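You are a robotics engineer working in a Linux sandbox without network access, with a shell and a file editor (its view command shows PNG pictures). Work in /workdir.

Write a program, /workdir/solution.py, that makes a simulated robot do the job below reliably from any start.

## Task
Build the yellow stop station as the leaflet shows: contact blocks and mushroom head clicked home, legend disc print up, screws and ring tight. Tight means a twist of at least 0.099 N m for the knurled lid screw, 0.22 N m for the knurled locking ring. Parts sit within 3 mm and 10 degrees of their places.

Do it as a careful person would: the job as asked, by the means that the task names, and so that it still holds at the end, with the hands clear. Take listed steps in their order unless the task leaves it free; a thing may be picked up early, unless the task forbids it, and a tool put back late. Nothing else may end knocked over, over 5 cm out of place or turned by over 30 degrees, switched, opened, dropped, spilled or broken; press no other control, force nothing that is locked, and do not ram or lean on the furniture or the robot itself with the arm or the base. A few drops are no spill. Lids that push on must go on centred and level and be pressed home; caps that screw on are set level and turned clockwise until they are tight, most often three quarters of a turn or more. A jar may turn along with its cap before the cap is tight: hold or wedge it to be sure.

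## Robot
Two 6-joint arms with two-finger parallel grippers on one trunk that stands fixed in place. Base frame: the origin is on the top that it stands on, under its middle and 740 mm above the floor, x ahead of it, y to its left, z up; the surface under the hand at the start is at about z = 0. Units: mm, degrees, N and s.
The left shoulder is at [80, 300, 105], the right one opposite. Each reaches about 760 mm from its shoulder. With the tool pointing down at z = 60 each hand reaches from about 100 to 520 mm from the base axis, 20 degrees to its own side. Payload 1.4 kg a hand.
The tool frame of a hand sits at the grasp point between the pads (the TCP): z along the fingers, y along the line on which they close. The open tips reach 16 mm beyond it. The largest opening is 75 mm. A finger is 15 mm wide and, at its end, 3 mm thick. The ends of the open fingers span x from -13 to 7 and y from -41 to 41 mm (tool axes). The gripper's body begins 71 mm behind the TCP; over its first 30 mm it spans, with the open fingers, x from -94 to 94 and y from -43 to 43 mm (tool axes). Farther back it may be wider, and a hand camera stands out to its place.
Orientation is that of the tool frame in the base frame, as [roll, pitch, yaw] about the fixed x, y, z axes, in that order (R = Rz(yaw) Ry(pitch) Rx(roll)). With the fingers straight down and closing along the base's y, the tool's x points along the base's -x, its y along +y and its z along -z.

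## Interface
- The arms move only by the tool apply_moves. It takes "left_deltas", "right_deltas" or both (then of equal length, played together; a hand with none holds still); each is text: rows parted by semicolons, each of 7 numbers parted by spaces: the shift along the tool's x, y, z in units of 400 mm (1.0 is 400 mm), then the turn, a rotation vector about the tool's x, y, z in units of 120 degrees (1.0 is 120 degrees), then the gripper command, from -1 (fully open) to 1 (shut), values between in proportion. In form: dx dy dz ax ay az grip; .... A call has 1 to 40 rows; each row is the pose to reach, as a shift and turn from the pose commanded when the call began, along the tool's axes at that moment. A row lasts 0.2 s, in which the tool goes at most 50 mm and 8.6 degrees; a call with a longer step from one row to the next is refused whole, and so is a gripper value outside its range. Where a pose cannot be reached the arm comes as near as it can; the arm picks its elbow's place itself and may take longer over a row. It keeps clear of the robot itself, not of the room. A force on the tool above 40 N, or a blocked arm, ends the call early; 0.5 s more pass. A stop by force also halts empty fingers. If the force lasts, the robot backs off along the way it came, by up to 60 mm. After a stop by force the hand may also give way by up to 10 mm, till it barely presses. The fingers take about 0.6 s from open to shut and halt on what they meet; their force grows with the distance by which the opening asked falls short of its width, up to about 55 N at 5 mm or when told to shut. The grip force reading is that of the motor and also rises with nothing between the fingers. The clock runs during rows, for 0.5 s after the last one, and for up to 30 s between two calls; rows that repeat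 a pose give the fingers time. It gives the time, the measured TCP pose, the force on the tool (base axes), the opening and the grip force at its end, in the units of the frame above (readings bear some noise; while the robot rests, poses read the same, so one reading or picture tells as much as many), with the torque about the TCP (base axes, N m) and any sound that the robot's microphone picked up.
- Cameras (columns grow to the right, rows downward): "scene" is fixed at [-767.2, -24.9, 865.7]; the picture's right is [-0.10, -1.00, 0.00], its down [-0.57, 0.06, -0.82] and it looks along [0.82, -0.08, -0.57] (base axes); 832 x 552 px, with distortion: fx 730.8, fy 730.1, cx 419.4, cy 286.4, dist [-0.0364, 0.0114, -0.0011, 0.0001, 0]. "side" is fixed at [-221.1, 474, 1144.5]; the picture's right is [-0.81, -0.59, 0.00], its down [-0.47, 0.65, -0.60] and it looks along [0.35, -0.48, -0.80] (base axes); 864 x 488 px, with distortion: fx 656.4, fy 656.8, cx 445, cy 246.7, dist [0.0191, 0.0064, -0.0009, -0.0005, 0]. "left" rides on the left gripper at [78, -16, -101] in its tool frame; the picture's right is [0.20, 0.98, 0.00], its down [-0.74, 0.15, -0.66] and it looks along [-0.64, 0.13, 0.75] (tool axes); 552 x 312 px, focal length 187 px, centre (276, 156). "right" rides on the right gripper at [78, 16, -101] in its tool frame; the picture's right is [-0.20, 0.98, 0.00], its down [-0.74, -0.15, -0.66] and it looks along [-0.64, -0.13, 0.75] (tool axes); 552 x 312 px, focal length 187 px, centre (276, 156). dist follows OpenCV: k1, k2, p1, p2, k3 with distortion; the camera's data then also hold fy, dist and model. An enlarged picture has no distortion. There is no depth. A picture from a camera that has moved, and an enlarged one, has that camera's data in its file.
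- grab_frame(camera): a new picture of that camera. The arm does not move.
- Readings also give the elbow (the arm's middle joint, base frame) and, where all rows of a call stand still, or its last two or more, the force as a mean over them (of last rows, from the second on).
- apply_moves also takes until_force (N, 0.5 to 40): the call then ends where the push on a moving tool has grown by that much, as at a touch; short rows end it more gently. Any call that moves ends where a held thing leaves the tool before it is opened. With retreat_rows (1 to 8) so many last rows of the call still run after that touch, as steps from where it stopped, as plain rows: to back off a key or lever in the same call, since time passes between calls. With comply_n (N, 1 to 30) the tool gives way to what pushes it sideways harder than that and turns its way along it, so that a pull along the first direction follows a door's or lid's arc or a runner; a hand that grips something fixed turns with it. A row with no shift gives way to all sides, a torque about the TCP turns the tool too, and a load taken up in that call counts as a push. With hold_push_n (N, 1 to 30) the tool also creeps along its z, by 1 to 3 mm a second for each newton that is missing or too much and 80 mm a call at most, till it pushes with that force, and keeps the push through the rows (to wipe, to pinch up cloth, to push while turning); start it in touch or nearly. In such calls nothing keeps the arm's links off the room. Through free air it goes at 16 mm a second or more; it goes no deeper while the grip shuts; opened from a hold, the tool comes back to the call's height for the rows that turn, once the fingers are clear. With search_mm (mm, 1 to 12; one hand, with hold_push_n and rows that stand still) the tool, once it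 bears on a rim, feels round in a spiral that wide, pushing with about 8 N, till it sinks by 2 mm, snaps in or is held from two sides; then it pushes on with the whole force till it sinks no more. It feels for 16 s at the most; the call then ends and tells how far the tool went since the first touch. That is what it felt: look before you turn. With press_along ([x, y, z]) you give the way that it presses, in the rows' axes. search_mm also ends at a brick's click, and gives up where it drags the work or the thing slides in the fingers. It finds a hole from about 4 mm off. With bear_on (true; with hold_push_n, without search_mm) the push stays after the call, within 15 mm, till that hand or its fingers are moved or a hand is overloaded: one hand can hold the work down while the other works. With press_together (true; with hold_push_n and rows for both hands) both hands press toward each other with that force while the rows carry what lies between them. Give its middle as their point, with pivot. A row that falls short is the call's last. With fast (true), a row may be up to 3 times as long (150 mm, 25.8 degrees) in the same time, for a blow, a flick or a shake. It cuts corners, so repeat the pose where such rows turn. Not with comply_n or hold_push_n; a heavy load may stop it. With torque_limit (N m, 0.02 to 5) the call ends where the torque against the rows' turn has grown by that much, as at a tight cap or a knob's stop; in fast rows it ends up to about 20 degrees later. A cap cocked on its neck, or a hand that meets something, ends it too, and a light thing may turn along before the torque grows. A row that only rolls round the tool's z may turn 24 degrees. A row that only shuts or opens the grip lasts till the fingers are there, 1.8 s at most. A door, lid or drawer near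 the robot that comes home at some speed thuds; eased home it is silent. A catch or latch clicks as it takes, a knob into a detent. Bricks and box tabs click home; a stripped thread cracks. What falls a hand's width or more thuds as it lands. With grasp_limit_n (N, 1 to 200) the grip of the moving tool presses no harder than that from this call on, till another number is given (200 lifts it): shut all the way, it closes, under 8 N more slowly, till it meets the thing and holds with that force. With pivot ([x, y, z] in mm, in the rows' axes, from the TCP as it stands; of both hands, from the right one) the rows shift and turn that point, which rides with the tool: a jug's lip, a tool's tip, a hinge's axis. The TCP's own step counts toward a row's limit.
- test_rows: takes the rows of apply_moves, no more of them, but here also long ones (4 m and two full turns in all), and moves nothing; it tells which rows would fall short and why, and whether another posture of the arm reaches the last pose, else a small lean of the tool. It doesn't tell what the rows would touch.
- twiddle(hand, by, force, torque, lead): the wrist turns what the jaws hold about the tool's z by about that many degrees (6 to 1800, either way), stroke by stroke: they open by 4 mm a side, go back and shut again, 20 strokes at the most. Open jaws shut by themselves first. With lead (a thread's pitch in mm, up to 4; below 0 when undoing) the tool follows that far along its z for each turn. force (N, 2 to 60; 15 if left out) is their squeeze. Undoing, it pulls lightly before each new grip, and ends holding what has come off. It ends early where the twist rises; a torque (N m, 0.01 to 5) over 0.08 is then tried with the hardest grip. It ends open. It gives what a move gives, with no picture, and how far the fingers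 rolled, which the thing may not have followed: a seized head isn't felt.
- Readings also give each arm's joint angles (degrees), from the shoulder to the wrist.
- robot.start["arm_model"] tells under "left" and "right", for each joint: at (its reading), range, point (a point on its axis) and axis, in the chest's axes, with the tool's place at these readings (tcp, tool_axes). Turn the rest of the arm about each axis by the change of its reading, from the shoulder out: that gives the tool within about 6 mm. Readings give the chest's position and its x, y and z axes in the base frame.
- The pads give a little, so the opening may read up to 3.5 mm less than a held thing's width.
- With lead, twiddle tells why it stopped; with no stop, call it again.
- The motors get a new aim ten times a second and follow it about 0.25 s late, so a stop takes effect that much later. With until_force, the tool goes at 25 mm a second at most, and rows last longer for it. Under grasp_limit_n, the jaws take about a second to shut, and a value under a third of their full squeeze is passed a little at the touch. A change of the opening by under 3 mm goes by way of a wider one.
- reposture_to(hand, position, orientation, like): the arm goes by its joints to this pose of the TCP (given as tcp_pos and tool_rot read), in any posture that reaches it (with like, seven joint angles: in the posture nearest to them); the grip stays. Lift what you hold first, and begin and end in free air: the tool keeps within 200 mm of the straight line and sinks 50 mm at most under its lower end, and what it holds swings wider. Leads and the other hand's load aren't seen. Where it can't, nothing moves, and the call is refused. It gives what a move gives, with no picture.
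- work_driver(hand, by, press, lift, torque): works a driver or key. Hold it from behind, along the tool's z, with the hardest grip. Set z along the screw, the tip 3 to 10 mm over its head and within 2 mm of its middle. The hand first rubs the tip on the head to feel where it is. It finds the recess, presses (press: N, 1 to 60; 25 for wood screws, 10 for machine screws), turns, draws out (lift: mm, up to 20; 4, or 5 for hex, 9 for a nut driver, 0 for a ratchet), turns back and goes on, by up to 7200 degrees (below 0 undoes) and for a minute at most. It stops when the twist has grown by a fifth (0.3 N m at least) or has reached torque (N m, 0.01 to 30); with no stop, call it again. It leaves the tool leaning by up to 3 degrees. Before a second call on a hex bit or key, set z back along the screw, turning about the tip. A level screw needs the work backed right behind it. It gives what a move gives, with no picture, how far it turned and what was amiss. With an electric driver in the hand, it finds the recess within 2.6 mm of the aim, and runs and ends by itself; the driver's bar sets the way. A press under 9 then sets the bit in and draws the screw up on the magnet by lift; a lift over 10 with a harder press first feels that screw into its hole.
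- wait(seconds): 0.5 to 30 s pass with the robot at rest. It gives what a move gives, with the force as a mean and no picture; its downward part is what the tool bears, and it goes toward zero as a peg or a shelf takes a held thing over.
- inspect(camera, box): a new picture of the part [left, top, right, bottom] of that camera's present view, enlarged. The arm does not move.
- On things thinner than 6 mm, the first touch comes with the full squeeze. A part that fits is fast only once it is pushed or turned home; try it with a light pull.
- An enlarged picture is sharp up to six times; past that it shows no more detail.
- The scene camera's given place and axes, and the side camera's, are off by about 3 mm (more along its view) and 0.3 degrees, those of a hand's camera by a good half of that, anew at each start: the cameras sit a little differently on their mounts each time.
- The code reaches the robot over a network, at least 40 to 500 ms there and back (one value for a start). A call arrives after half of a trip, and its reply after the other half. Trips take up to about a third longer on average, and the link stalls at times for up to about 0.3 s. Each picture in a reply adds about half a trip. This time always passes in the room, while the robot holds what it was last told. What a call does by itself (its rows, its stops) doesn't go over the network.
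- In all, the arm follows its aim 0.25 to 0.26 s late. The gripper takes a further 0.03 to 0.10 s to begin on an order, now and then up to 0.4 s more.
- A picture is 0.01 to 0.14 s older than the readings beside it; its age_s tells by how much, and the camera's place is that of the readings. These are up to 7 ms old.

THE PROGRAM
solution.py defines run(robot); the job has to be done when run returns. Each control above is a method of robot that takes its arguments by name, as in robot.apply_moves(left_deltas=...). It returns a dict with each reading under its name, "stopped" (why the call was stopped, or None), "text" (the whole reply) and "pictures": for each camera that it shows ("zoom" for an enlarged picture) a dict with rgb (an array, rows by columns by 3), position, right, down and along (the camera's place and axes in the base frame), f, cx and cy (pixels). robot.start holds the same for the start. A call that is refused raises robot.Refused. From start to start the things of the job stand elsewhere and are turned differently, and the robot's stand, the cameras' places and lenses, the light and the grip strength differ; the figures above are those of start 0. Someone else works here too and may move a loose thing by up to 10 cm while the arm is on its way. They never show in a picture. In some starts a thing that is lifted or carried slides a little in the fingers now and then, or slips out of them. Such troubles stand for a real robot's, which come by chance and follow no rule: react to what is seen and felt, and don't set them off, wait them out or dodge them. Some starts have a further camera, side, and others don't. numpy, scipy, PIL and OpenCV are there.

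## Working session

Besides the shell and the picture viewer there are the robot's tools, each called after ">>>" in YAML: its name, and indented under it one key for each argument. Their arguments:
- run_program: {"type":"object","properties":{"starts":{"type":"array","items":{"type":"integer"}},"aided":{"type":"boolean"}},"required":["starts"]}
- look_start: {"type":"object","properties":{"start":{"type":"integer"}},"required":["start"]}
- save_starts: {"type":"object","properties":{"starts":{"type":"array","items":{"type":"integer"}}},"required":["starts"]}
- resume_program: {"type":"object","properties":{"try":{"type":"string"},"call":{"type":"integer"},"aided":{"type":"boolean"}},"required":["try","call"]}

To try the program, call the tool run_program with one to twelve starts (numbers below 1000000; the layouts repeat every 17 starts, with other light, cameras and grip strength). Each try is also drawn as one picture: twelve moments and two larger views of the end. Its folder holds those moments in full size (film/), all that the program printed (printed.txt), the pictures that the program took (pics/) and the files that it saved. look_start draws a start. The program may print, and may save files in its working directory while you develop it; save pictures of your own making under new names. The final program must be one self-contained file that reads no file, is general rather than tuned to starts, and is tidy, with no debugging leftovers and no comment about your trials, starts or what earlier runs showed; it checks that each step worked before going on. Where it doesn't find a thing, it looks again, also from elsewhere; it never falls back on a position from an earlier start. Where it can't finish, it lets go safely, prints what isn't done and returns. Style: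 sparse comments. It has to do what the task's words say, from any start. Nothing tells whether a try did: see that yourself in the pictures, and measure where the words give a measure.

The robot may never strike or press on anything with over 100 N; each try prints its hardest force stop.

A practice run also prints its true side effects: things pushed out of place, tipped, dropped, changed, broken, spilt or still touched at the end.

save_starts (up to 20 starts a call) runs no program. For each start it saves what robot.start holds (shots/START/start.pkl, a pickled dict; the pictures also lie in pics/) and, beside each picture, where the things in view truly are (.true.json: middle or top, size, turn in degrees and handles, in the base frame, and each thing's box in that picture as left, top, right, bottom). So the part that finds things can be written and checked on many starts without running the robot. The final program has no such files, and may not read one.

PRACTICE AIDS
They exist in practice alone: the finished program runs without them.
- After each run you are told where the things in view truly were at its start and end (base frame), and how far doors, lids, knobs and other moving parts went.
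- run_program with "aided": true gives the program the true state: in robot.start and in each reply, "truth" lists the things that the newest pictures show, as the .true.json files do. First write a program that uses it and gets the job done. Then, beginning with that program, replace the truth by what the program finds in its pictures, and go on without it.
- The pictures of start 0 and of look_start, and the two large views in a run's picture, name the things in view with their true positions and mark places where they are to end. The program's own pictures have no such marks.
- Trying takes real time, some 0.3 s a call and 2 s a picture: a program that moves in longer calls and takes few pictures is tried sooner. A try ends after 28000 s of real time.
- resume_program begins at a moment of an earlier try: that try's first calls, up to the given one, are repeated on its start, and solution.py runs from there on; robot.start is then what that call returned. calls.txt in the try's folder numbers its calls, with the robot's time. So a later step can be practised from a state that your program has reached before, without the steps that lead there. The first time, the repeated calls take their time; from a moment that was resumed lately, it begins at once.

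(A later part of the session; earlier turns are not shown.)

```bash
cd /workdir && cat src/d_world.py src/e_arm.py
```

```text
# ---------------------------------------------------------------------------------------------- the estimate


class Trouble(Exception):
    """A step did not go as planned and may be tried again."""


class Missing(Trouble):
    """A thing was not found from any viewpoint."""


class Belief:
    """One Gaussian over all unknown offsets and twists."""

    def __init__(self):
        self.mean, self.covariance = np.zeros(0), np.zeros((0, 0))

    def add(self, sigmas):
        index = len(self.mean) + np.arange(len(sigmas))
        self.mean, self.covariance = np.pad(self.mean, (0, len(sigmas))), np.pad(self.covariance, (0, len(sigmas)))
        self.covariance[index, index] = np.square(sigmas)
        return index

    def fade(self, index, keep, covariance):
        self.mean[index] *= keep
        self.covariance[index] *= keep
        self.covariance[:, index] *= keep
        self.covariance[np.ix_(index, index)] += (1 - keep**2) * covariance

    def widen(self, index, covariance):
        self.covariance[np.ix_(index, index)] += covariance

    def matrix(self, terms):
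        J = np.zeros((6, len(self.mean)))
        for index, block in terms:
            J[:, index] += block
        return J

    def predict(self, terms):
        J = self.matrix(terms)
        return J @ self.covariance @ J.T + 1e-4 * np.eye(6)

    def update(self, terms, fit):
        before = self.predict(terms)
        gain = self.covariance @ self.matrix(terms).T @ inv(before)
        self.mean += gain @ untwist(inv(fit.guess) @ fit.pose)
        self.covariance -= gain @ (before - fit.covariance) @ gain.T
        self.covariance = (self.covariance + self.covariance.T) / 2


class Thing:
    """fallen: it may lie any way up. askew: it doesn't rest squarely on the table."""

    def __init__(self, belief, kind):
        self.belief, self.kind, self.model, self.bodies = belief, kind, kind.model, kind.bodies
        self.index, self.anchor, self.hand, self.last = belief.add(np.zeros(6)), None, None, None
        self.free = np.outer(*[[1, 1, 1, 1, 1, not kind.round]] * 2)
        self.fallen = self.askew = False

    def put(self, pose, covariance, hand=None, askew=False):
        self.anchor, self.hand, self.askew = pose, hand, askew
        self.belief.fade(self.index, 0, covariance * self.free)

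    def loosen(self, covariance):
        self.belief.widen(self.index, covariance * self.free)

    def lose(self, fallen=False):
        self.last, self.anchor, self.hand = self.pose, None, None
        self.fallen |= fallen

    @property
    def lost(self):
        return self.anchor is None

    @property
    def leeway(self):
        """How it may have shifted unseen."""
        return self.free * (spread(self.pose, 3, 3, 8, 8) if self.hand or self.askew else spread(self.pose, 4, 0.1, 0.1, 6))

    @property
    def local(self):
        """The pose in the hand that holds it, else in the base frame."""
        self.anchor = self.anchor @ twist(self.belief.mean[self.index])
        self.belief.mean[self.index] = 0
        return self.anchor

    @property
    def pose(self):
        return self.hand.pose @ self.local if self.hand else self.local

    @property
    def middle(self):
        return move(self.pose, [self.model.middle])[0]


class Camera:
    """A fixed camera. Its true pose is the given one times a small unknown twist."""

    def __init__(self, world, name, sigmas=(3, 3, 8, 0.3, 0.3, 0.3)):
        self.world, self.belief, self.name = world, world.belief, name
        picture = world.robot.start["pictures"][name]
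        self.given, self.whole, self.mount = picture_pose(picture), View(picture), self.belief.add(sigmas)
        self.tone = None

    @property
    def eye(self):
        return self.given @ twist(self.belief.mean[self.mount])

    def terms(self, pose, hand=None):
        """How the unknowns act on where a thing at this pose appears."""
        return [(self.mount, -adjoint(inv(pose) @ self.eye))]

    def shoot(self, low=0, high=1e4):
        """A picture enlarged on a box of pixels."""
        size = self.whole.size
        span = size * np.clip(((high - low) / size).max(), 1 / 6, 1)
        corner = np.clip((low + high - span) / 2, 0, size - span)
        reply = self.world.robot.inspect(camera=self.name, box=[int(round(v)) for v in (*corner, *(corner + span))])
        return View(reply["pictures"]["zoom"])

    def shoot_at(self, points, border):
        X = move(inv(self.eye), points)
        pixels, border = self.whole.project(X), border * self.whole.focal / max(X[:, 2].mean(), 50) + 4
        return self.shoot(np.maximum(pixels.min(0) - border, 0), np.minimum(pixels.max(0) + border, self.whole.size))

    def doubt(self, thing):
        """By how many mm a thing may appear beside where it is expected."""
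        spread = self.belief.predict(self.terms(thing.pose, thing.hand) + [(thing.index, np.eye(6))])[:3, :3]
        ray = inv(thing.pose)[:3] @ self.eye[:, 3]
        return np.sqrt(np.trace(spread) - ray @ spread @ ray / (ray @ ray))

    def around(self, *things):
        """Models and poses in the view of all but these things."""
        others = [(t.model, t.pose) for t in self.world.known() if t not in things]
        others += [(finger_model(arm.gap), arm.pose) for arm in self.world.arms]
        return [(model, inv(self.eye) @ pose) for model, pose in others]

    def behind(self, point, *things):
        """Where the ray through a point first meets the table or a thing other than these, and the material there."""
        eye = self.eye
        ray = move(inv(eye), [point])
        hits = [(eye[2, 3] / (eye[2, 3] - point[2]), "table")]
        for model, pose in self.around(*things):
            depth, solid, _ = model.cast(pose, ray)
            hits.append((depth[0], model.solids[solid[0]].material))
        depth, material = min(hits)
        return move(eye, depth * ray)[0], material

    def loosen(self):
        """Allows for a larger error in where the camera is."""

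    def measure(self, view, thing, start=None):
        """Fits the thing in the view, allowing that it has shifted, and updates the belief if it is there."""
        terms, strict = self.terms(thing.pose, thing.hand) + [(thing.index, np.eye(6))], self.belief.covariance.copy()
        guess, others = inv(self.eye) @ thing.pose, self.around(thing)
        start = None if start is None else inv(self.eye) @ start
        fit = first = Fit(view, thing.model, guess, self.belief.predict(terms), others, start)
        if fit.support < 0.8 or fit.surprise > 4:
            thing.loosen(thing.leeway)
            if not thing.hand:
                self.loosen()
            loose = Fit(view, thing.model, guess, self.belief.predict(terms), others, start)
            if loose.support > fit.support + (0.07 if fit.surprise < 4 else -0.02):
                fit = loose
        good = fit.support > thing.kind.least and fit.surprise < 6
        debug_fit(self, view, thing, fit, good, fit is not first)  #dbg
        if fit is first or not good:
            self.belief.covariance = strict
        if good:
            self.belief.update(terms, fit)
        return good

    def view_of(self, *things, border=8.0):
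        return self.shoot_at(np.concatenate([move(t.pose, t.model.points[t.model.sharp]) for t in things]), border)

    def best_of(self, view, thing, poses, covariance, handicaps=0.0):
        """Of the fits from several poses the best one, as its support and its pose."""
        others = self.around(thing)
        fits = [Fit(view, thing.model, seen, covariance, others, seen) for seen in inv(self.eye) @ np.array(poses)]
        log("    best_of", thing.kind.name, np.array([fit.support for fit in fits]))  #dbg
        fit = fits[np.argmax(np.array([fit.support for fit in fits]) - handicaps)]
        debug_fit(self, view, thing, fit, True)  #dbg
        return fit.support, self.eye @ fit.pose
# ---------------------------------------------------------------------------------------------- the arms

SLACK = np.array([0.33, 0.5, 0.62, 0.47, 0.48, 0.42])  # how far friction lets each joint lag its command
STIFFNESS = np.radians([80, 80, 80, 10, 10, 10])  # N m a degree
ROCK = SLACK * [1, 1, -1, 1, 1, 1]
DRIFT = np.diag(np.square([0.7, 0.7, 0.7, 0.18, 0.18, 0.18]))  # what the arm's model leaves unexplained
PLAY = np.square([[0.12]])


def eased(length):
    """Shares of a way, one a row, that start and end gently and never step more than 1 / length."""
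    rows = int(np.ceil(length + 1.5 * np.sqrt(min(length, 4)) + 0.2))
    speed = np.minimum(np.minimum(np.arange(1, rows + 1), np.arange(rows, 0, -1)), 3.0)
    return np.cumsum(speed) / speed.sum()


class Arm(Camera):
    """An arm with its hand camera. Poses are true ones; joint angles are those that the motors read."""

    def __init__(self, world, side):
        super().__init__(world, side, (1.7, 1.7, 5, 0.2, 0.2, 0.2))
        self.offsets, self.stand = self.belief.add([1.5, 1.2, 1.5, 2.5, 2.5, 3.5]), self.belief.add([10, 8, 7])
        self.sag, self.play, self.drift = self.belief.add([0.2]), self.belief.add([0.12]), self.belief.add(np.zeros(6))
        self.belief.fade(self.drift, 0, DRIFT)
        self.joints, self.grip, self.load, self.chances = None, -1.0, None, 0
        self.met = self.clicked = False
        self.read(world.robot.start)
        self.command = forward(side, self.joints)
        self.bracket = inv(self.command) @ self.given

    def read(self, reply):
        self.reply = reply
        axes = Rotation.from_euler("xyz", reply[self.name + "_tool_rot"], degrees=True).as_matrix()
        joints = inverse(self.name, frame(axes, reply[self.name + "_tcp_pos"]))
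        if self.joints is not None:
            self.belief.fade(self.drift, np.exp(-abs(joints - self.joints).sum() / 60 - 0.02), DRIFT)
            self.belief.fade(self.play, 0.3, PLAY)
        self.joints, self.gap = joints, reply[self.name + "_finger_gap"]

    def errors(self, q):
        x = self.belief.mean
        return x[self.offsets] + x[self.play] * np.eye(6)[0] + x[self.sag] * self.lever(q)

    @staticmethod
    def lever(q):
        return np.sin(np.radians(q[..., 1:2])) * 2 * np.eye(6)[1]

    @property
    def cargo(self):
        """Points all over the held part, in the tool frame."""
        return move(self.load.local, self.load.kind.balls) if self.load else ()

    def pose_at(self, q):
        x = self.belief.mean
        return shift(*x[self.stand]) @ forward(self.name, q + self.errors(q)) @ twist(x[self.drift])

    def joints_for(self, pose):
        x = self.belief.mean
        q = inverse(self.name, shift(*-x[self.stand]) @ pose @ inv(twist(x[self.drift])))
        return q - self.errors(q)

    @property
    def pose(self):
        return self.pose_at(self.joints)

    @property
    def eye(self):
        return self.pose @ self.bracket @ twist(self.belief.mean[self.mount])

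    def terms(self, pose, hand=None):
        if hand is self:
            return super().terms(pose)
        J = -jacobian(self.name, self.joints + self.errors(self.joints),
                      shift(*-self.belief.mean[self.stand]) @ pose)
        return super().terms(pose) + [
            (self.offsets, J), (self.play, J[:, :1]), (self.sag, J @ self.lever(self.joints)[:, None]),
            (self.stand, -np.eye(6, 3) @ pose[:3, :3].T), (self.drift, -adjoint(inv(pose) @ self.pose))]

    def loosen(self):
        self.belief.widen(self.drift, 10 * DRIFT)

    def find_fingers(self):
        """Measures how the camera sits on the hand."""
        model, terms = finger_model(self.gap), self.terms(self.pose, self)
        view = self.shoot_at(move(self.pose, [(6, s * self.gap / 2, z) for s in (1, -1) for z in (12, -25)]), 12)
        fit = Fit(view, model, inv(self.eye) @ self.pose, self.belief.predict(terms))
        debug_fit(self, view, None, fit, fit.support > 0.7)  #dbg
        if fit.support > 0.7:
            self.belief.update(terms, fit)
        return fit.support > 0.7

    def send(self, path, **options):
        """Commands joint angles, one set a row. Tells whether all rows were played."""
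        if np.isnan(path).any():
            raise Trouble("a pose is out of reach")
        robot, gap = self.world.robot, untwist(inv(self.command) @ forward(self.name, path[0]))
        lead_in = int(max(norm(gap[:3]) / 40, norm(gap[3:]) / 7.5) / (3 if options.get("fast") else 1))
        path = np.r_[np.linspace(self.commanded, path[0], lead_in + 2)[1:-1], path]
        for k in range(0, len(path), 40):
            poses = forward(self.name, path[k:k + 40])
            rows = [np.r_[untwist(inv(self.command) @ M) / np.repeat([400, 120], 3), self.grip] for M in poses]
            text = ";".join(" ".join(f"{v:.6f}" for v in row) for row in rows)
            try:
                self.read(robot.apply_moves(**{self.name + "_deltas": text}, **options))
            except robot.Refused as refusal:
                raise Trouble(f"a move was refused: {refusal}") from refusal
            text = self.reply["text"]
            self.clicked |= "snap" in text or "click" in text
            played = not self.reply["stopped"] and "out of reach" not in text
            self.command = poses[-1] if played else forward(self.name, self.joints)
            debug_send(self, played)  #dbg
            if self.load and (self.gap < 1 or "left the tool" in text):
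                thing, self.load = self.load, None
                thing.lose(fallen=True)
                raise Trouble(f"the {thing.kind.name} slipped out of the fingers")
            if not played:
                return False
        return True

    @property
    def commanded(self):
        return inverse(self.name, self.command)

    def rows_along(self, path, speed=1.0):
        """Rows along densely spaced joint angles, each joint commanded ahead by its friction."""
        poses = forward(self.name, path)
        steps = np.maximum(norm(np.diff(poses[:, :3, 3], axis=0), axis=1) / 38,
                           norm(np.diff(poses[:, :3, :3], axis=0), axis=(1, 2)) / 0.15)
        way = np.r_[0, np.cumsum(np.maximum(steps, abs(np.diff(path, axis=0)).max(1) / 9) / speed + 1e-9)]
        rows = np.stack([np.interp(eased(way[-1]) * way[-1], way, angles) for angles in path.T], 1)
        return rows + SLACK * np.tanh(np.diff(rows, axis=0, prepend=path[:1]) / 0.05)

    def learn(self, goal):
        """Puts half of what a free move has missed down to sag, which later commands then make up for."""
        self.command = forward(self.name, self.commanded + 0.5 * np.clip(self.joints - goal, -2 * SLACK, 2 * SLACK))

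    def line(self, start, end):
        path = self.joints_for(np.array([blend(start, end, share) for share in np.linspace(0, 1, 12)]))
        if np.isnan(path).any():
            raise Trouble("a pose is out of reach")
        return np.clip(path, LOWEST + 0.8, HIGHEST - 0.8)

    def glide(self, *poses, speed=0.4):
        """Moves the tool along straight lines through the poses."""
        lines = [self.line(a, b) for a, b in zip((self.pose,) + poses, poses)]
        if self.send(np.concatenate([self.rows_along(line, speed) for line in lines])):
            self.learn(lines[-1][-1])

    def settle(self, pose, rows=12):
        """Rocks the joints about a nearby pose, less and less, so that friction leaves them in its middle."""
        goal = np.clip(self.joints_for(pose), LOWEST + 1, HIGHEST - 1)
        swing = np.linspace(1.7, 0.7, rows) * (-1)**np.arange(rows)
        if self.send(goal + np.r_[swing, 0][:, None] * ROCK):
            self.learn(goal)

    def travel(self, goal, gap=None):
        """Goes round whatever is in the way to a pose or to joint angles, with the fingers at a gap."""
        goal = self.joints_for(goal) if np.ndim(goal) == 2 else goal
        if np.isnan(goal).any():
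            raise Trouble("a pose is out of reach")
        path = Space(self.world, self).route(np.clip(goal, LOWEST + 1, HIGHEST - 1), self.gap, self.cargo)
        if not self.send(self.rows_along(path, 0.7 if self.load else 1.0)):
            raise Trouble("the arm was stopped on its way")
        self.learn(path[-1])
        if gap is not None and not self.load:
            self.open(gap)

    def sink(self, pose, speed=12.0):
        """Moves slowly to a pose with rocking joints, so that what the hand holds can find its own way."""
        path, rows = self.line(self.pose, pose), 4 + int(norm((pose - self.pose)[:3, 3]) / (0.2 * speed))
        shares = np.minimum(np.arange(1, rows + 1) / (rows - 3), 1)
        path = np.stack([np.interp(shares, np.linspace(0, 1, len(path)), angles) for angles in path.T], 1)
        path += 0.5 * SLACK * np.tanh((path[-1] - path[0]) / 0.3)
        return self.send(np.r_[path + 0.9 * (-1)**np.arange(rows)[:, None] * ROCK, path[-1:]])

    def lead(self, point, force):
        """How far the commands have to run ahead of the joints to press straight down on a point."""
        J = jacobian(self.name, self.joints + self.errors(self.joints), shift(*point - self.belief.mean[self.stand]))
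        return -force / 1000 * np.degrees(J[2]) / STIFFNESS

    def press(self, point, force):
        """Presses on a point that the tool already bears on, then lets up."""
        start, lead = self.commanded, self.lead(point, force)
        lead += SLACK * np.tanh(lead)
        shares = np.r_[np.linspace(0.12, 1, 8), 1, 1][:, None]
        self.send(np.clip(start + shares * (self.joints + lead - start), LOWEST, HIGHEST))
        log("  press", force, "F", self.reply.get(self.name + "_mean force"), "z %.1f" % self.pose[2, 3], sounds(self.reply))  #dbg
        self.send(np.linspace(self.commanded, self.joints + 0.15 * lead, 4)[1:])

    def open(self, gap):
        grip = float(np.clip(1 - gap / 37.5, -1, 1))
        if grip != self.grip:
            self.grip = grip
            self.send([self.commanded])

    def shut(self, force=200):
        self.grip = 1.0
        self.send([self.commanded], grasp_limit_n=force)
```

```bash
cd /workdir && cat src/f_kinds.py src/g_planning.py
```

```text
# ---------------------------------------------------------------------------------------------- kinds of things

TIP = 14.1  # how far the fingertips reach beyond the tool point
PADS = shift(z=TIP - 3)
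Body = collections.namedtuple("Body", "pose half corner ball")
# skew: how far the closing jaws can turn the part. give: how far the fingertips may stay short of the pose.
Grasp = collections.namedtuple("Grasp", "pose width cost skew give", defaults=(0, 0, 0))
Sign = collections.namedtuple("Sign", "colour material height radius")  # the patch that gives a thing away
LEAFLET_BOARD = shift(y=-96) @ turn("x", -30)
PEG = shift(45)  # where on the holder the disc lies
LEANS = (-35, -25, -12, 0, 12, 22, 32, 40, 46, 50)
ROUGH = 4.0  # the cost of a grasp that only serves to fetch or turn a part


def slab(x0, x1, y0, y1, z0, z1, corner=0.0, at=np.eye(4)):
    low, high = np.array([x0, y0, z0]), np.array([x1, y1, z1])
    return Body(at @ shift(*(low + high) / 2), (high - low) / 2, corner, 0)


def post(radius, z0, z1, at=np.eye(4)):
    return slab(-radius, radius, -radius, radius, z0, z1, radius, at)


def carried(bodies, pose):
    return [body._replace(pose=pose @ body.pose) for body in bodies]


def pinch(height, azimuth, lean):
    """A tool pose with the pads over the origin and their lowest corner at a height."""
    drop = 3 * np.cos(np.radians(lean)) + 6 * abs(np.sin(np.radians(lean)))
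    return shift(z=height + drop) @ turn("z", azimuth) @ turn("y", 180 - lean) @ inv(PADS)


def pinches(width, height, azimuths=(0,), rest=np.eye(4), leans=LEANS, **terms):
    return [Grasp(inv(rest) @ pinch(height, azimuth, lean), width, **terms) for azimuth in azimuths for lean in leans]


def rough(width, height, azimuths, rest=np.eye(4)):
    return pinches(width, height, azimuths, rest, (-40,) + LEANS, cost=ROUGH, skew=15, give=5)


def tipped(axis, degrees, centre, height):
    """A part turned about a point of its own axis, which then stands at a height over the origin."""
    return shift(z=height) @ turn(axis, degrees) @ shift(z=-centre)


class Kind:
    """fold: in how many turns about z it looks the same. rests: the ways in which it can lie, the usual one first.
    least: the share of its outline that a picture has to show."""

    def __init__(self, name, solids, bodies, sign=None, fold=1, grasps=(), rests=(np.eye(4),), least=0.58):
        self.name, self.model, self.bodies, self.grasps, self.rests = name, Model(solids), bodies, grasps, rests
        self.sign, self.least = sign, least
        self.turns, self.round = turn("z", np.arange(fold) * 360 / fold), fold > 2
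        balls = []
        for pose, half, corner, _ in bodies if grasps else []:
            grid = np.array(list(itertools.product(*(np.linspace(-h, h, 2 + int(h / 8)) for h in half))))
            grid[:, :2] *= np.minimum(1, (corner or 1e3) / (norm(grid[:, :2], axis=1, keepdims=True) + 1e-9))
            balls += list(move(pose, grid))
        self.balls = np.array(balls)

    def bottom(self, pose):
        return move(pose, self.model.points)[..., 2].min(-1)

    def yaws(self, rest, step):
        return turn("z", np.arange(0, 360 / len(self.turns) if abs(rest[2, 2]) > 0.99 else 360, step))

    def tumbles(self, floor):
        """Poses at all slants with the lowest point at a height."""
        poses = [turn("y", slant) @ turn("z", roll) for slant in np.arange(0, 181, 22.5)
                 for roll in range(0, 180 if slant % 180 and not self.round else 1, 30)]
        return [shift(z=floor - self.bottom(pose)) @ pose for pose in poses]


def block_kind(colour):
    flat, edgewise = tipped("y", 90, 20, 5.8), tipped("x", 90, 20, 16.8)
    grasps = pinches(33.6, 28) + pinches(33.6, 31, cost=0.4) + rough(11.6, 24, (90,))
    grasps += rough(33.6, 0.5, (0, 180), flat) + rough(11.6, 11, (90, 270), edgewise)
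    return Kind(colour + " block", block_solids(colour), [slab(-6, 6, -17, 17, 0, 40), slab(-3, 3, -4, 4, 40, 43.5)],
                Sign(colour, colour, 22, 14), 2, grasps, (np.eye(4), flat, edgewise))


def grommet_kind():
    flat, edgewise, inverted = tipped("y", 90, 9.6, 7.55), tipped("x", 90, 9.6, 10.5), tipped("y", 180, 9.6, 9.2)
    grasps = pinches(21, 10, skew=15) + rough(15, 4, (90,)) + rough(21, 1, (0, 180), flat)
    grasps += rough(15, 4, (90, 270), edgewise) + rough(21, 3, (0,), inverted) + rough(15, 3, (90,), inverted)
    return Kind("grommet", grommet_solids(), [slab(-7.5, 7.5, -10.5, 10.5, 0, 19)], Sign("drab", "rubber", 10, 9), 2,
                grasps, (np.eye(4), flat, edgewise, inverted))


def screw_kind():
    flat, inverted = tipped("y", 90, 6.8, 7.7), tipped("y", 180, 6.8, 6.85)
    grasps = pinches(15.4, 1, (0, 180), flat, skew=25, give=2.5) + rough(15.4, 1, (0,), inverted)
    grasps += pinches(3.4, 0, (0, 180), shift(28) @ flat, cost=ROUGH, skew=65, give=6.5)
    return Kind("screw", screw_solids(), [post(7.7, 0, 13.7), post(1.7, -33.6, 0)], Sign("yellow", "brass", 8, 8), 24,
                grasps, (flat, inverted))


def ring_kind():
    rim = tipped("y", 90, 5, 15.65)
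    grasps = pinches(31.3, 0.5) + rough(31.3, 9, (0, 180), rim) + rough(10, 20, (90, 270), rim)
    return Kind("ring", ring_solids(), [post(15.7, 0, 10)], Sign("grey", "steel", 10, 15), 24, grasps, (np.eye(4), rim), 0.45)


def head_kind():
    rim, inverted = tipped("y", 90, 14.5, 19.1), tipped("y", 180, 14.5, 7)
    grasps = pinches(38.2, 8) + rough(38.2, 12, (0, 180), rim) + rough(38.2, 0.5, (0,), inverted)
    return Kind("mushroom head", head_solids(), [post(11.2, 0, 10.2), post(19.1, 10.2, 21.5)], Sign("red", "red", 17, 17),
                24, grasps, (np.eye(4), rim, inverted))


def base_kind():
    half = [slab(-37, 37, 33.2, 36, 10, 42), slab(34.2, 37, -36, 36, 10, 42)]
    half += [post(5.3, 10, 47.5, shift(28, y)) for y in (27, -27)]
    return Kind("base", base_solids(), [slab(-70, 70, -60, 60, 0, 10)] + half + carried(half, turn("z", 180)),
                Sign("dark", "black", 30, 36), 2, least=0.5)


def leaflet_kind():
    bodies = [slab(-213, 213, -3, back, -100, up, at=LEAFLET_BOARD) for back, up in ((8, 306), (85, 250), (170, 175))]
    return Kind("leaflet", [box(-210, 210, 0, 3, 0, 303, "white").moved(LEAFLET_BOARD)], bodies)


RED_BLOCK, GREEN_BLOCK, GROMMET, SCREW = block_kind("red"), block_kind("green"), grommet_kind(), screw_kind()
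RING, HEAD, BASE, LEAFLET = ring_kind(), head_kind(), base_kind(), leaflet_kind()
LID = Kind("lid", lid_solids(), [slab(-37, 37, -36, 36, 0, 34), post(10.3, 34, 48.3), post(5, 48.3, 59.5)],
           Sign("yellow", "yellow", 25, 36), 2, pinches(20.6, 36.5, range(0, 180, 15)))
DISC = Kind("legend disc", disc_solids(), [post(28.3, 0, 2)], Sign("yellow", "lemon", 31, 25), 24,
            pinches(56.6, -3.5) + pinches(56.6, -0.5, cost=2, leans=(0, 12)), (shift(z=30), np.eye(4)))
HOLDER = Kind("holder", holder_solids(), [slab(-80, 80, -20, 20, 0, 18), post(16, 18, 35, PEG)], least=0.45)
# ---------------------------------------------------------------------------------------------- planning

# Balls that cover an arm: the link that carries each, its place there and its radius.
ARM_BALLS = np.array([
    (0, 0, 0, -60, 42), (1, 0, 0, 0, 50), (1, 0, 0, 90, 40), (1, 0, 0, 180, 40), (2, 0, 0, 0, 52), (2, 45, 0, 55, 50),
    (2, 120, 0, 60, 36), (2, 180, 0, 60, 36), (3, 0, 0, 0, 44), (4, 0, 0, 0, 42), (4, 0, 0, 55, 42),
    (6, -44, 0, -120, 41), (6, 84, 16, -107, 22), (6, 25, 8, -107, 14), (6, 55, 12, -107, 14)]
    + [(6, x, y, -80, 23) for x in (-76, -44, -12) for y in (-30, 0, 30)])
FINGER_BALLS = np.array([(x, r + inner, z, r) for z, front, back, count, inner, r in (
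    (12.6, 4.7, -4.7, 3, 0, 1.5), (6, 4.3, -9.5, 3, 0, 2), (-2, 3.6, -15.5, 3, 0, 2.6), (-12, 2.8, -23.5, 4, 0.5, 3.6),
    (-25, 0, -35, 3, 0.5, 6.5), (-42, -3, -50, 3, 0.5, 11), (-58, -7, -65, 3, 0.5, 14))
    for x in np.linspace(front, back, count)])
MAST = [post(60, 0, 50), post(48, 50, 110), post(32, 0, 520, shift(z=90) @ turn("y", -21))]
HOME, TUCKED = np.array([0.0, -15, 100, 68, 90, 0]), np.array([0.0, -27, 119, 66, 90, 0])
STRETCHED = 22  # the elbow's angle at which the arm has next to no reach left
FAR = 20.0


def arm_balls(arm, q, gap, load=()):
    """Centres and radii of the balls that cover an arm in some postures, and the points that it carries."""
    frames = shift(*arm.belief.mean[arm.stand]) @ links(arm.name, q + arm.errors(q))
    places = np.c_[ARM_BALLS[:, 1:4] * [1, 1 if arm.name == "right" else -1, 1], np.ones(len(ARM_BALLS))]
    centres = [np.einsum("nsij,sj->nsi", frames[:, ARM_BALLS[:, 0], :3], places)]
    finger = FINGER_BALLS[:, :3] + np.reshape(gap, (-1, 1, 1)) * [0, 0.5, 0]
    centres += [move(frames[:, 6], points) for points in (finger, finger * [1, -1, 1], np.reshape(load, (-1, 3)))]
    return np.concatenate(centres, 1), np.r_[ARM_BALLS[:, 4], np.tile(FINGER_BALLS[:, 3], 2), np.ones(len(load))]


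class Space:
    """The room that one arm has to move in."""

    def __init__(self, world, arm, without=()):
        self.arm, other = arm, world.other(arm)
        centres, radii = arm_balls(other, other.joints[None], other.gap)
        bodies = MAST + [Body(shift(*c), np.zeros(3), 0, r + 10) for c, r in zip(centres[0], radii) if r > 4]
        for thing in world.known():
            if thing.hand is not arm and thing not in without:
                bodies += carried(thing.bodies, thing.pose)
        poses, self.half, self.corner, self.ball = (np.array(column) for column in zip(*bodies))
        self.centres, self.axes = poses[:, :3, 3], poses[:, :3, :3]

    def distance(self, centres, radii):
        """From each ball to the nearest body, up to FAR."""
        bound = norm(self.half, axis=1) + self.ball + FAR
        squares = (centres**2).sum(1)[:, None] - 2 * centres @ self.centres.T + (self.centres**2).sum(1)
        i, j = np.nonzero(squares < (bound + radii[:, None])**2)
        d = abs(np.einsum("ni,nij->nj", centres[i] - self.centres[j], self.axes[j])) - self.half[j]
        flat = d[:, :2] + self.corner[j, None]
        d = np.c_[norm(np.maximum(flat, 0), axis=1) + np.minimum(flat.max(1), 0) - self.corner[j], d[:, 2]]
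        gaps = np.full(len(centres), FAR)
        np.minimum.at(gaps, i, norm(np.maximum(d, 0), axis=1) + np.minimum(d.max(1), 0) - self.ball[j] - radii[i])
        return gaps

    def clearance(self, q, gap, load=()):
        gap, gaps = np.broadcast_to(gap, len(q)), [np.zeros(0)]
        for k in range(0, len(q), 100):
            centres, radii = arm_balls(self.arm, q[k:k + 100], gap[k:k + 100], load)
            own = norm(centres[:, 11:, None] - centres[:, None, :4], axis=3) - radii[11:, None] - radii[:4]
            centres, radii = centres[:, 2:], radii[2:]
            room = self.distance(centres.reshape(-1, 3), np.tile(radii, len(centres))).reshape(len(centres), -1)
            height = centres[..., 2] - radii + 2.5 * (radii < 2.1)  # the fingertips may touch the table
            gaps.append(np.minimum(np.minimum(room, height).min(1), own.min((1, 2))))
        return np.concatenate(gaps)

    def strain(self, ways, gap):
        """How awkward each way is; a way is a few tool poses, the first one at the work. inf if it can't be gone."""
        q = self.arm.joints_for(ways)
        margin = np.minimum(np.minimum(q - LOWEST, HIGHEST - q).min(2), (q[..., 2] - STRETCHED) / 2).min(0)
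        cost, k = np.full(len(margin), np.inf), np.flatnonzero(margin > 2)
        gap, clear = np.broadcast_to(gap, len(margin)), np.full(len(margin), FAR)
        for step in q:
            clear[k] = np.minimum(clear[k], self.clearance(step[k], gap[k]))
            k = k[clear[k] > 0.7]
        cost[k] = 4 * np.exp(-margin[k] / 5) + 3 * np.exp(-clear[k] / 1.5) + ((q[0, k, 4:] - [90, 0])**2) @ [2e-4, 3e-5]
        return cost

    def route(self, goal, gap, load=()):
        """Densely spaced joint angles from where the arm is to the goal."""
        start, rng = self.arm.joints, np.random.default_rng(0)
        ends = self.clearance(np.array([start, goal]), gap, load)
        lifts = [[q + share * (HOME - q) * [0, 1, 1, 1, 1, 0] for share in (0, 0.15, 0.3, 0.6, 1)] for q in (start, goal)]
        detours = [(a, b) for a in lifts[0] for b in lifts[1]]
        detours.sort(key=lambda via: abs(np.diff([start, *via, goal], axis=0))[:, :4].sum())
        for _ in range(150):
            scatter = rng.normal(size=(2, 6)) * [15, 15, 15, 20, 15, 25] * rng.random()
            detours.append(np.clip([lift[rng.integers(5)] for lift in lifts] + scatter, LOWEST + 20, HIGHEST - 3))
        best, best_path = -np.inf, None
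        for via in detours:
            corners = np.array([start, *via, goal])
            path = np.concatenate([np.linspace(a, b, 1 + int(abs((b - a) * [1, 1, 1, 1, 0.6, 0.3]).max() / 1.2), False)
                                   for a, b in zip(corners, corners[1:])] + [[goal]])
            tips = forward(self.arm.name, path)[:, :3, 3]
            wanted = np.minimum(ends[:, None] - 1 + 0.12 * norm(tips - tips[[0, -1], None], axis=2), 14).min(0)
            spare = (self.clearance(path, gap, load) - wanted).min()
            if spare > best:
                best, best_path = spare, path
            if spare >= 0:
                break
        if best < -4 or ends[1] < -2:
            raise Trouble("there is no free way for the arm")
        return best_path


def approach(poses, rise=12.0, back=30.0):
    return np.stack([poses, shift(z=rise / 2) @ poses, shift(z=rise) @ poses, shift(z=rise) @ poses @ shift(z=-back)])


def leaning(poses):
    return np.degrees(np.arctan2(-poses[..., 2, 0], -poses[..., 2, 2]))


def bent(tools, skew, up, gap, give):
    """Tool poses turned about the vertical through the pads, raised, and drawn back till the tips clear the table."""
    pads = (tools @ PADS)[..., :3, 3].T
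    tools = shift(z=up) @ shift(*pads) @ turn("z", skew) @ shift(*-pads) @ tools
    x, y, z, height = (tools @ shift(z=TIP))[..., 2, :].T
    back = np.clip((6 * abs(x) + (gap / 2 + 3) * abs(y) - height - 0.5) / np.hypot(x, z), 0, give) / np.hypot(x, z)
    return tools @ shift(back * x, 0, back * z)


def opening(grasp, skew=0):
    return min(grasp.width + 10 + 19 * np.tan(np.radians(abs(skew))), 75)


# Heights above a place: where the fingers let go, where the part can first touch, and where it is well clear.
Place = collections.namedtuple("Place", "pose release entry clear lean force")
# Ways to bend a grasp that doesn't fit as it is: degrees to turn it about the vertical and mm to raise it.
MAKESHIFTS = [(s * skew, 0) for skew in (8, 15, 25, 35, 45, 55, 65) for s in (1, -1)]
MAKESHIFTS += [(skew, up) for skew in (0, 15, -15) for up in (2, 4, 6)] + [(0, 0)]
LET_FALL = 5  # from how high a part may be let go over the table


def grasp_costs(space, kind, grasps, poses, place=None, makeshift=None):
    """For each pose of a part, each grasp and each of the part's like turns, the cost of holding it so."""
    skew, up = makeshift or (0, 0)
    tools = poses[:, None, None] @ kind.turns @ np.array([g.pose for g in grasps])[:, None]
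    cost = 14 * abs(tools[..., 2, 1]) + [[g.cost / 2 + abs(skew) / 10 + 1.5 * up if abs(skew) <= g.skew and up < g.width / 2
                                          else np.inf] for g in grasps]
    gaps = np.zeros(cost.shape) + [[g.width + 5 if place else opening(g, skew)] for g in grasps]
    gives = np.zeros(cost.shape) + [[g.give] for g in grasps]
    usable = (abs(tools[..., 2, 1]) < (0.75 if makeshift else 0.1)) & (tools[..., 2, 2] < -0.5) & (cost < np.inf)
    if place:
        usable &= [[g.cost < ROUGH] for g in grasps]
        cost += np.polyval([0.6, 1, 0], np.square((leaning(tools) - place.lean) / 20))
        ways = approach(shift(z=place.release) @ tools[usable], place.clear - place.release, 0)
    else:
        cost += np.square((leaning(tools) - 10) / 50)
        ways = approach(bent(tools[usable], skew, up, gaps[usable], gives[usable]))
    cost[usable] += np.max([space.strain(ways, gaps[usable] - less) for less in ((0, 6) if place else (0,))], 0)
    return np.where(usable, cost, np.inf)


def fitting_costs(space, kind, grasps, places, makeshift=None):
    """For each place, grasp and like turn, the cost of putting a part in."""
    station = space.arm.world.station.pose
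    costs = [grasp_costs(space, kind, grasps, (station @ place.pose)[None], place, makeshift)[0] for place in places]
    return np.array(costs) + norm(station[:3, 3] - SHOULDER[space.arm.name]) / 100


def free_spots(world, thing, count=6):
    """Places on the table, well apart, where a part can be set down."""
    hull = ConvexHull(world.ground).equations
    grid = np.stack(np.meshgrid(np.arange(60, 520, 12.0), np.arange(-500, 500, 12.0), [14.0]), -1).reshape(-1, 3)
    grid = grid[(grid[:, :2] @ hull[:, :2].T + hull[:, 2]).max(1) < -15]
    size = norm(move(thing.kind.rests[0], thing.kind.balls)[:, :2], axis=1).max()
    space = Space(world, world.arms[0], [thing])
    room = space.distance(grid, np.full(len(grid), size + 15)) + 15
    reach = np.array([norm((grid - SHOULDER[arm.name])[:, :2], axis=1) for arm in world.arms])
    merit = np.where(room > 6, room - abs(reach - 270).min(0) / 8, -np.inf)
    spots = []
    for bonus in [-reach.max(0) / 3] + [0] * (count - 1):
        if merit.max() > -np.inf:
            spots.append(grid[(merit + bonus).argmax(), :2])
            merit[norm(grid[:, :2] - spots[-1], axis=1) < 90] = -np.inf
    return spots


def stopovers(world, thing, spaces, ends):
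    """Poses on the table, the costs for each arm and grasp of putting a part there, and of the rest of the way."""
    kind = thing.kind
    rests = [rest for rest in kind.rests if kind.bottom(rest) < 1][:None if thing.fallen else 1]
    poses = np.array([shift(*spot) @ yaw @ rest for spot in free_spots(world, thing, 4 if len(rests) > 1 else 6)
                      for rest in rests for yaw in kind.yaws(rest, 22.5)])
    if not len(poses):
        raise Trouble("there is no room on the table")
    picks, falls = (np.stack([grasp_costs(space, kind, kind.grasps, shift(z=up) @ poses).min(2) for space in spaces], 1)
                    for up in (0, LET_FALL))
    puts = np.minimum(picks, falls + 2)
    hops = np.array([(pick + puts).min((1, 2)) for pick in picks])
    hops += norm(poses[:, None, :2, 3] - poses[:, :2, 3], axis=2) / 300
    rest = (picks + ends).min((1, 2))
    for _ in range(3):
        rest = np.minimum(rest, (hops + rest + 5).min(1))
    return poses, puts, rest + 5 + norm(poses[:, :2, 3] - thing.pose[:2, 3], axis=1) / 300


def choose_grasp(world, thing, places):
    """How the cheapest way to one of the places begins: arm, grasp, makeshift, and whether it leads straight there."""
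    kind, spaces = thing.kind, [Space(world, arm, [thing]) for arm in world.arms]
    ends = np.array([fitting_costs(space, kind, kind.grasps, places).min((0, 2)) for space in spaces])
    for variants in ([None], [None] + MAKESHIFTS):
        picks = np.array([[grasp_costs(space, kind, kind.grasps, thing.pose[None], None, variant)[0]
                           + 2 * (not space.arm.met) + 4 * bool(variant) for space in spaces] for variant in variants])
        picks += world.whims(picks.shape[:3])[..., None]
        if picks.min() < 9:
            break
    total = (picks[0].min(2) + ends)[None]
    if picks.min() < np.inf and not total.min() < ends.min() + 7:
        _, puts, rest = stopovers(world, thing, spaces, ends)
        total = np.r_[total, [picks.min((0, 3)) + (puts + np.minimum(rest, 99)[:, None, None]).min(0)]]
    if total.min() == np.inf:
        raise Trouble(f"no grasp brings the {kind.name} to its place")
    detour, side, index = np.unravel_index(total.argmin(), total.shape)
    picks = picks[:None if detour else 1, side, index]
    variant, like = np.unravel_index(picks.argmin(), picks.shape)
    grasp = kind.grasps[index]._replace(pose=kind.turns[like] @ kind.grasps[index].pose)
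    log("  plan", kind.name, thing.pose[:3, 3], world.arms[side].name, "total %.1f" % total.min(), "via table" if detour else "direct", "lean %.0f" % leaning(thing.pose @ grasp.pose), "w", grasp.width, grasp.cost, variants[variant], "tilt %.2f" % (thing.pose @ grasp.pose)[2, 1], "up", thing.pose[2, :3], "askew" * thing.askew)  #dbg
    return world.arms[side], grasp, variants[variant] or (0, 0), not detour


def choose_place(world, arm, places):
    """The place that the held part is best put in, and in which of its like turns."""
    held = [Grasp(inv(arm.load.local), arm.gap)]
    costs = fitting_costs(Space(world, arm), arm.load.kind, held, places, (0, 0))[:, 0]
    index, like = np.unravel_index((costs + world.whims(costs.shape) / 2).argmin(), costs.shape)
    log("  target", index, "%.1f" % costs.min())  #dbg
    return (places[index], arm.load.kind.turns[like]) if costs.min() < 22 else (None, None)


def choose_stopover(world, arm, places):
    """A pose on the table for the held part. If it is held so that no rest can be reached, any low pose."""
    thing, kind, space = arm.load, arm.load.kind, Space(world, arm)
    spaces, held = [Space(world, either, [thing]) for either in world.arms], [Grasp(inv(thing.local), arm.gap)]
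    ends = np.array([fitting_costs(either, kind, kind.grasps, places).min((0, 2)) for either in spaces])
    poses, _, rest = stopovers(world, thing, spaces, ends)
    anyhow = np.array([shift(*spot) @ pinch(2, azimuth, 12) @ thing.local
                       for spot in free_spots(world, thing) for azimuth in (-45, 0, 45)])
    anyhow = shift(z=np.maximum(2 - kind.bottom(anyhow), 0)) @ anyhow
    poses = np.concatenate([poses, shift(z=LET_FALL) @ poses, anyhow])
    rest = np.r_[np.minimum(rest, 99), np.minimum(rest, 99) + 2, np.full(len(anyhow), 90)]
    costs = grasp_costs(space, kind, held, poses, None, (0, 0))[:, 0] + rest[:, None]
    index, like = np.unravel_index(costs.argmin(), costs.shape)
    log("  target table", poses[index][:3, 3], "up", poses[index][2, :3], "%.1f" % costs.min(), "rest %.1f" % rest[index])  #dbg
    if costs.min() == np.inf:
        raise Trouble(f"the {kind.name} can't be set down as it is held")
    return poses[index] @ kind.turns[like]
```

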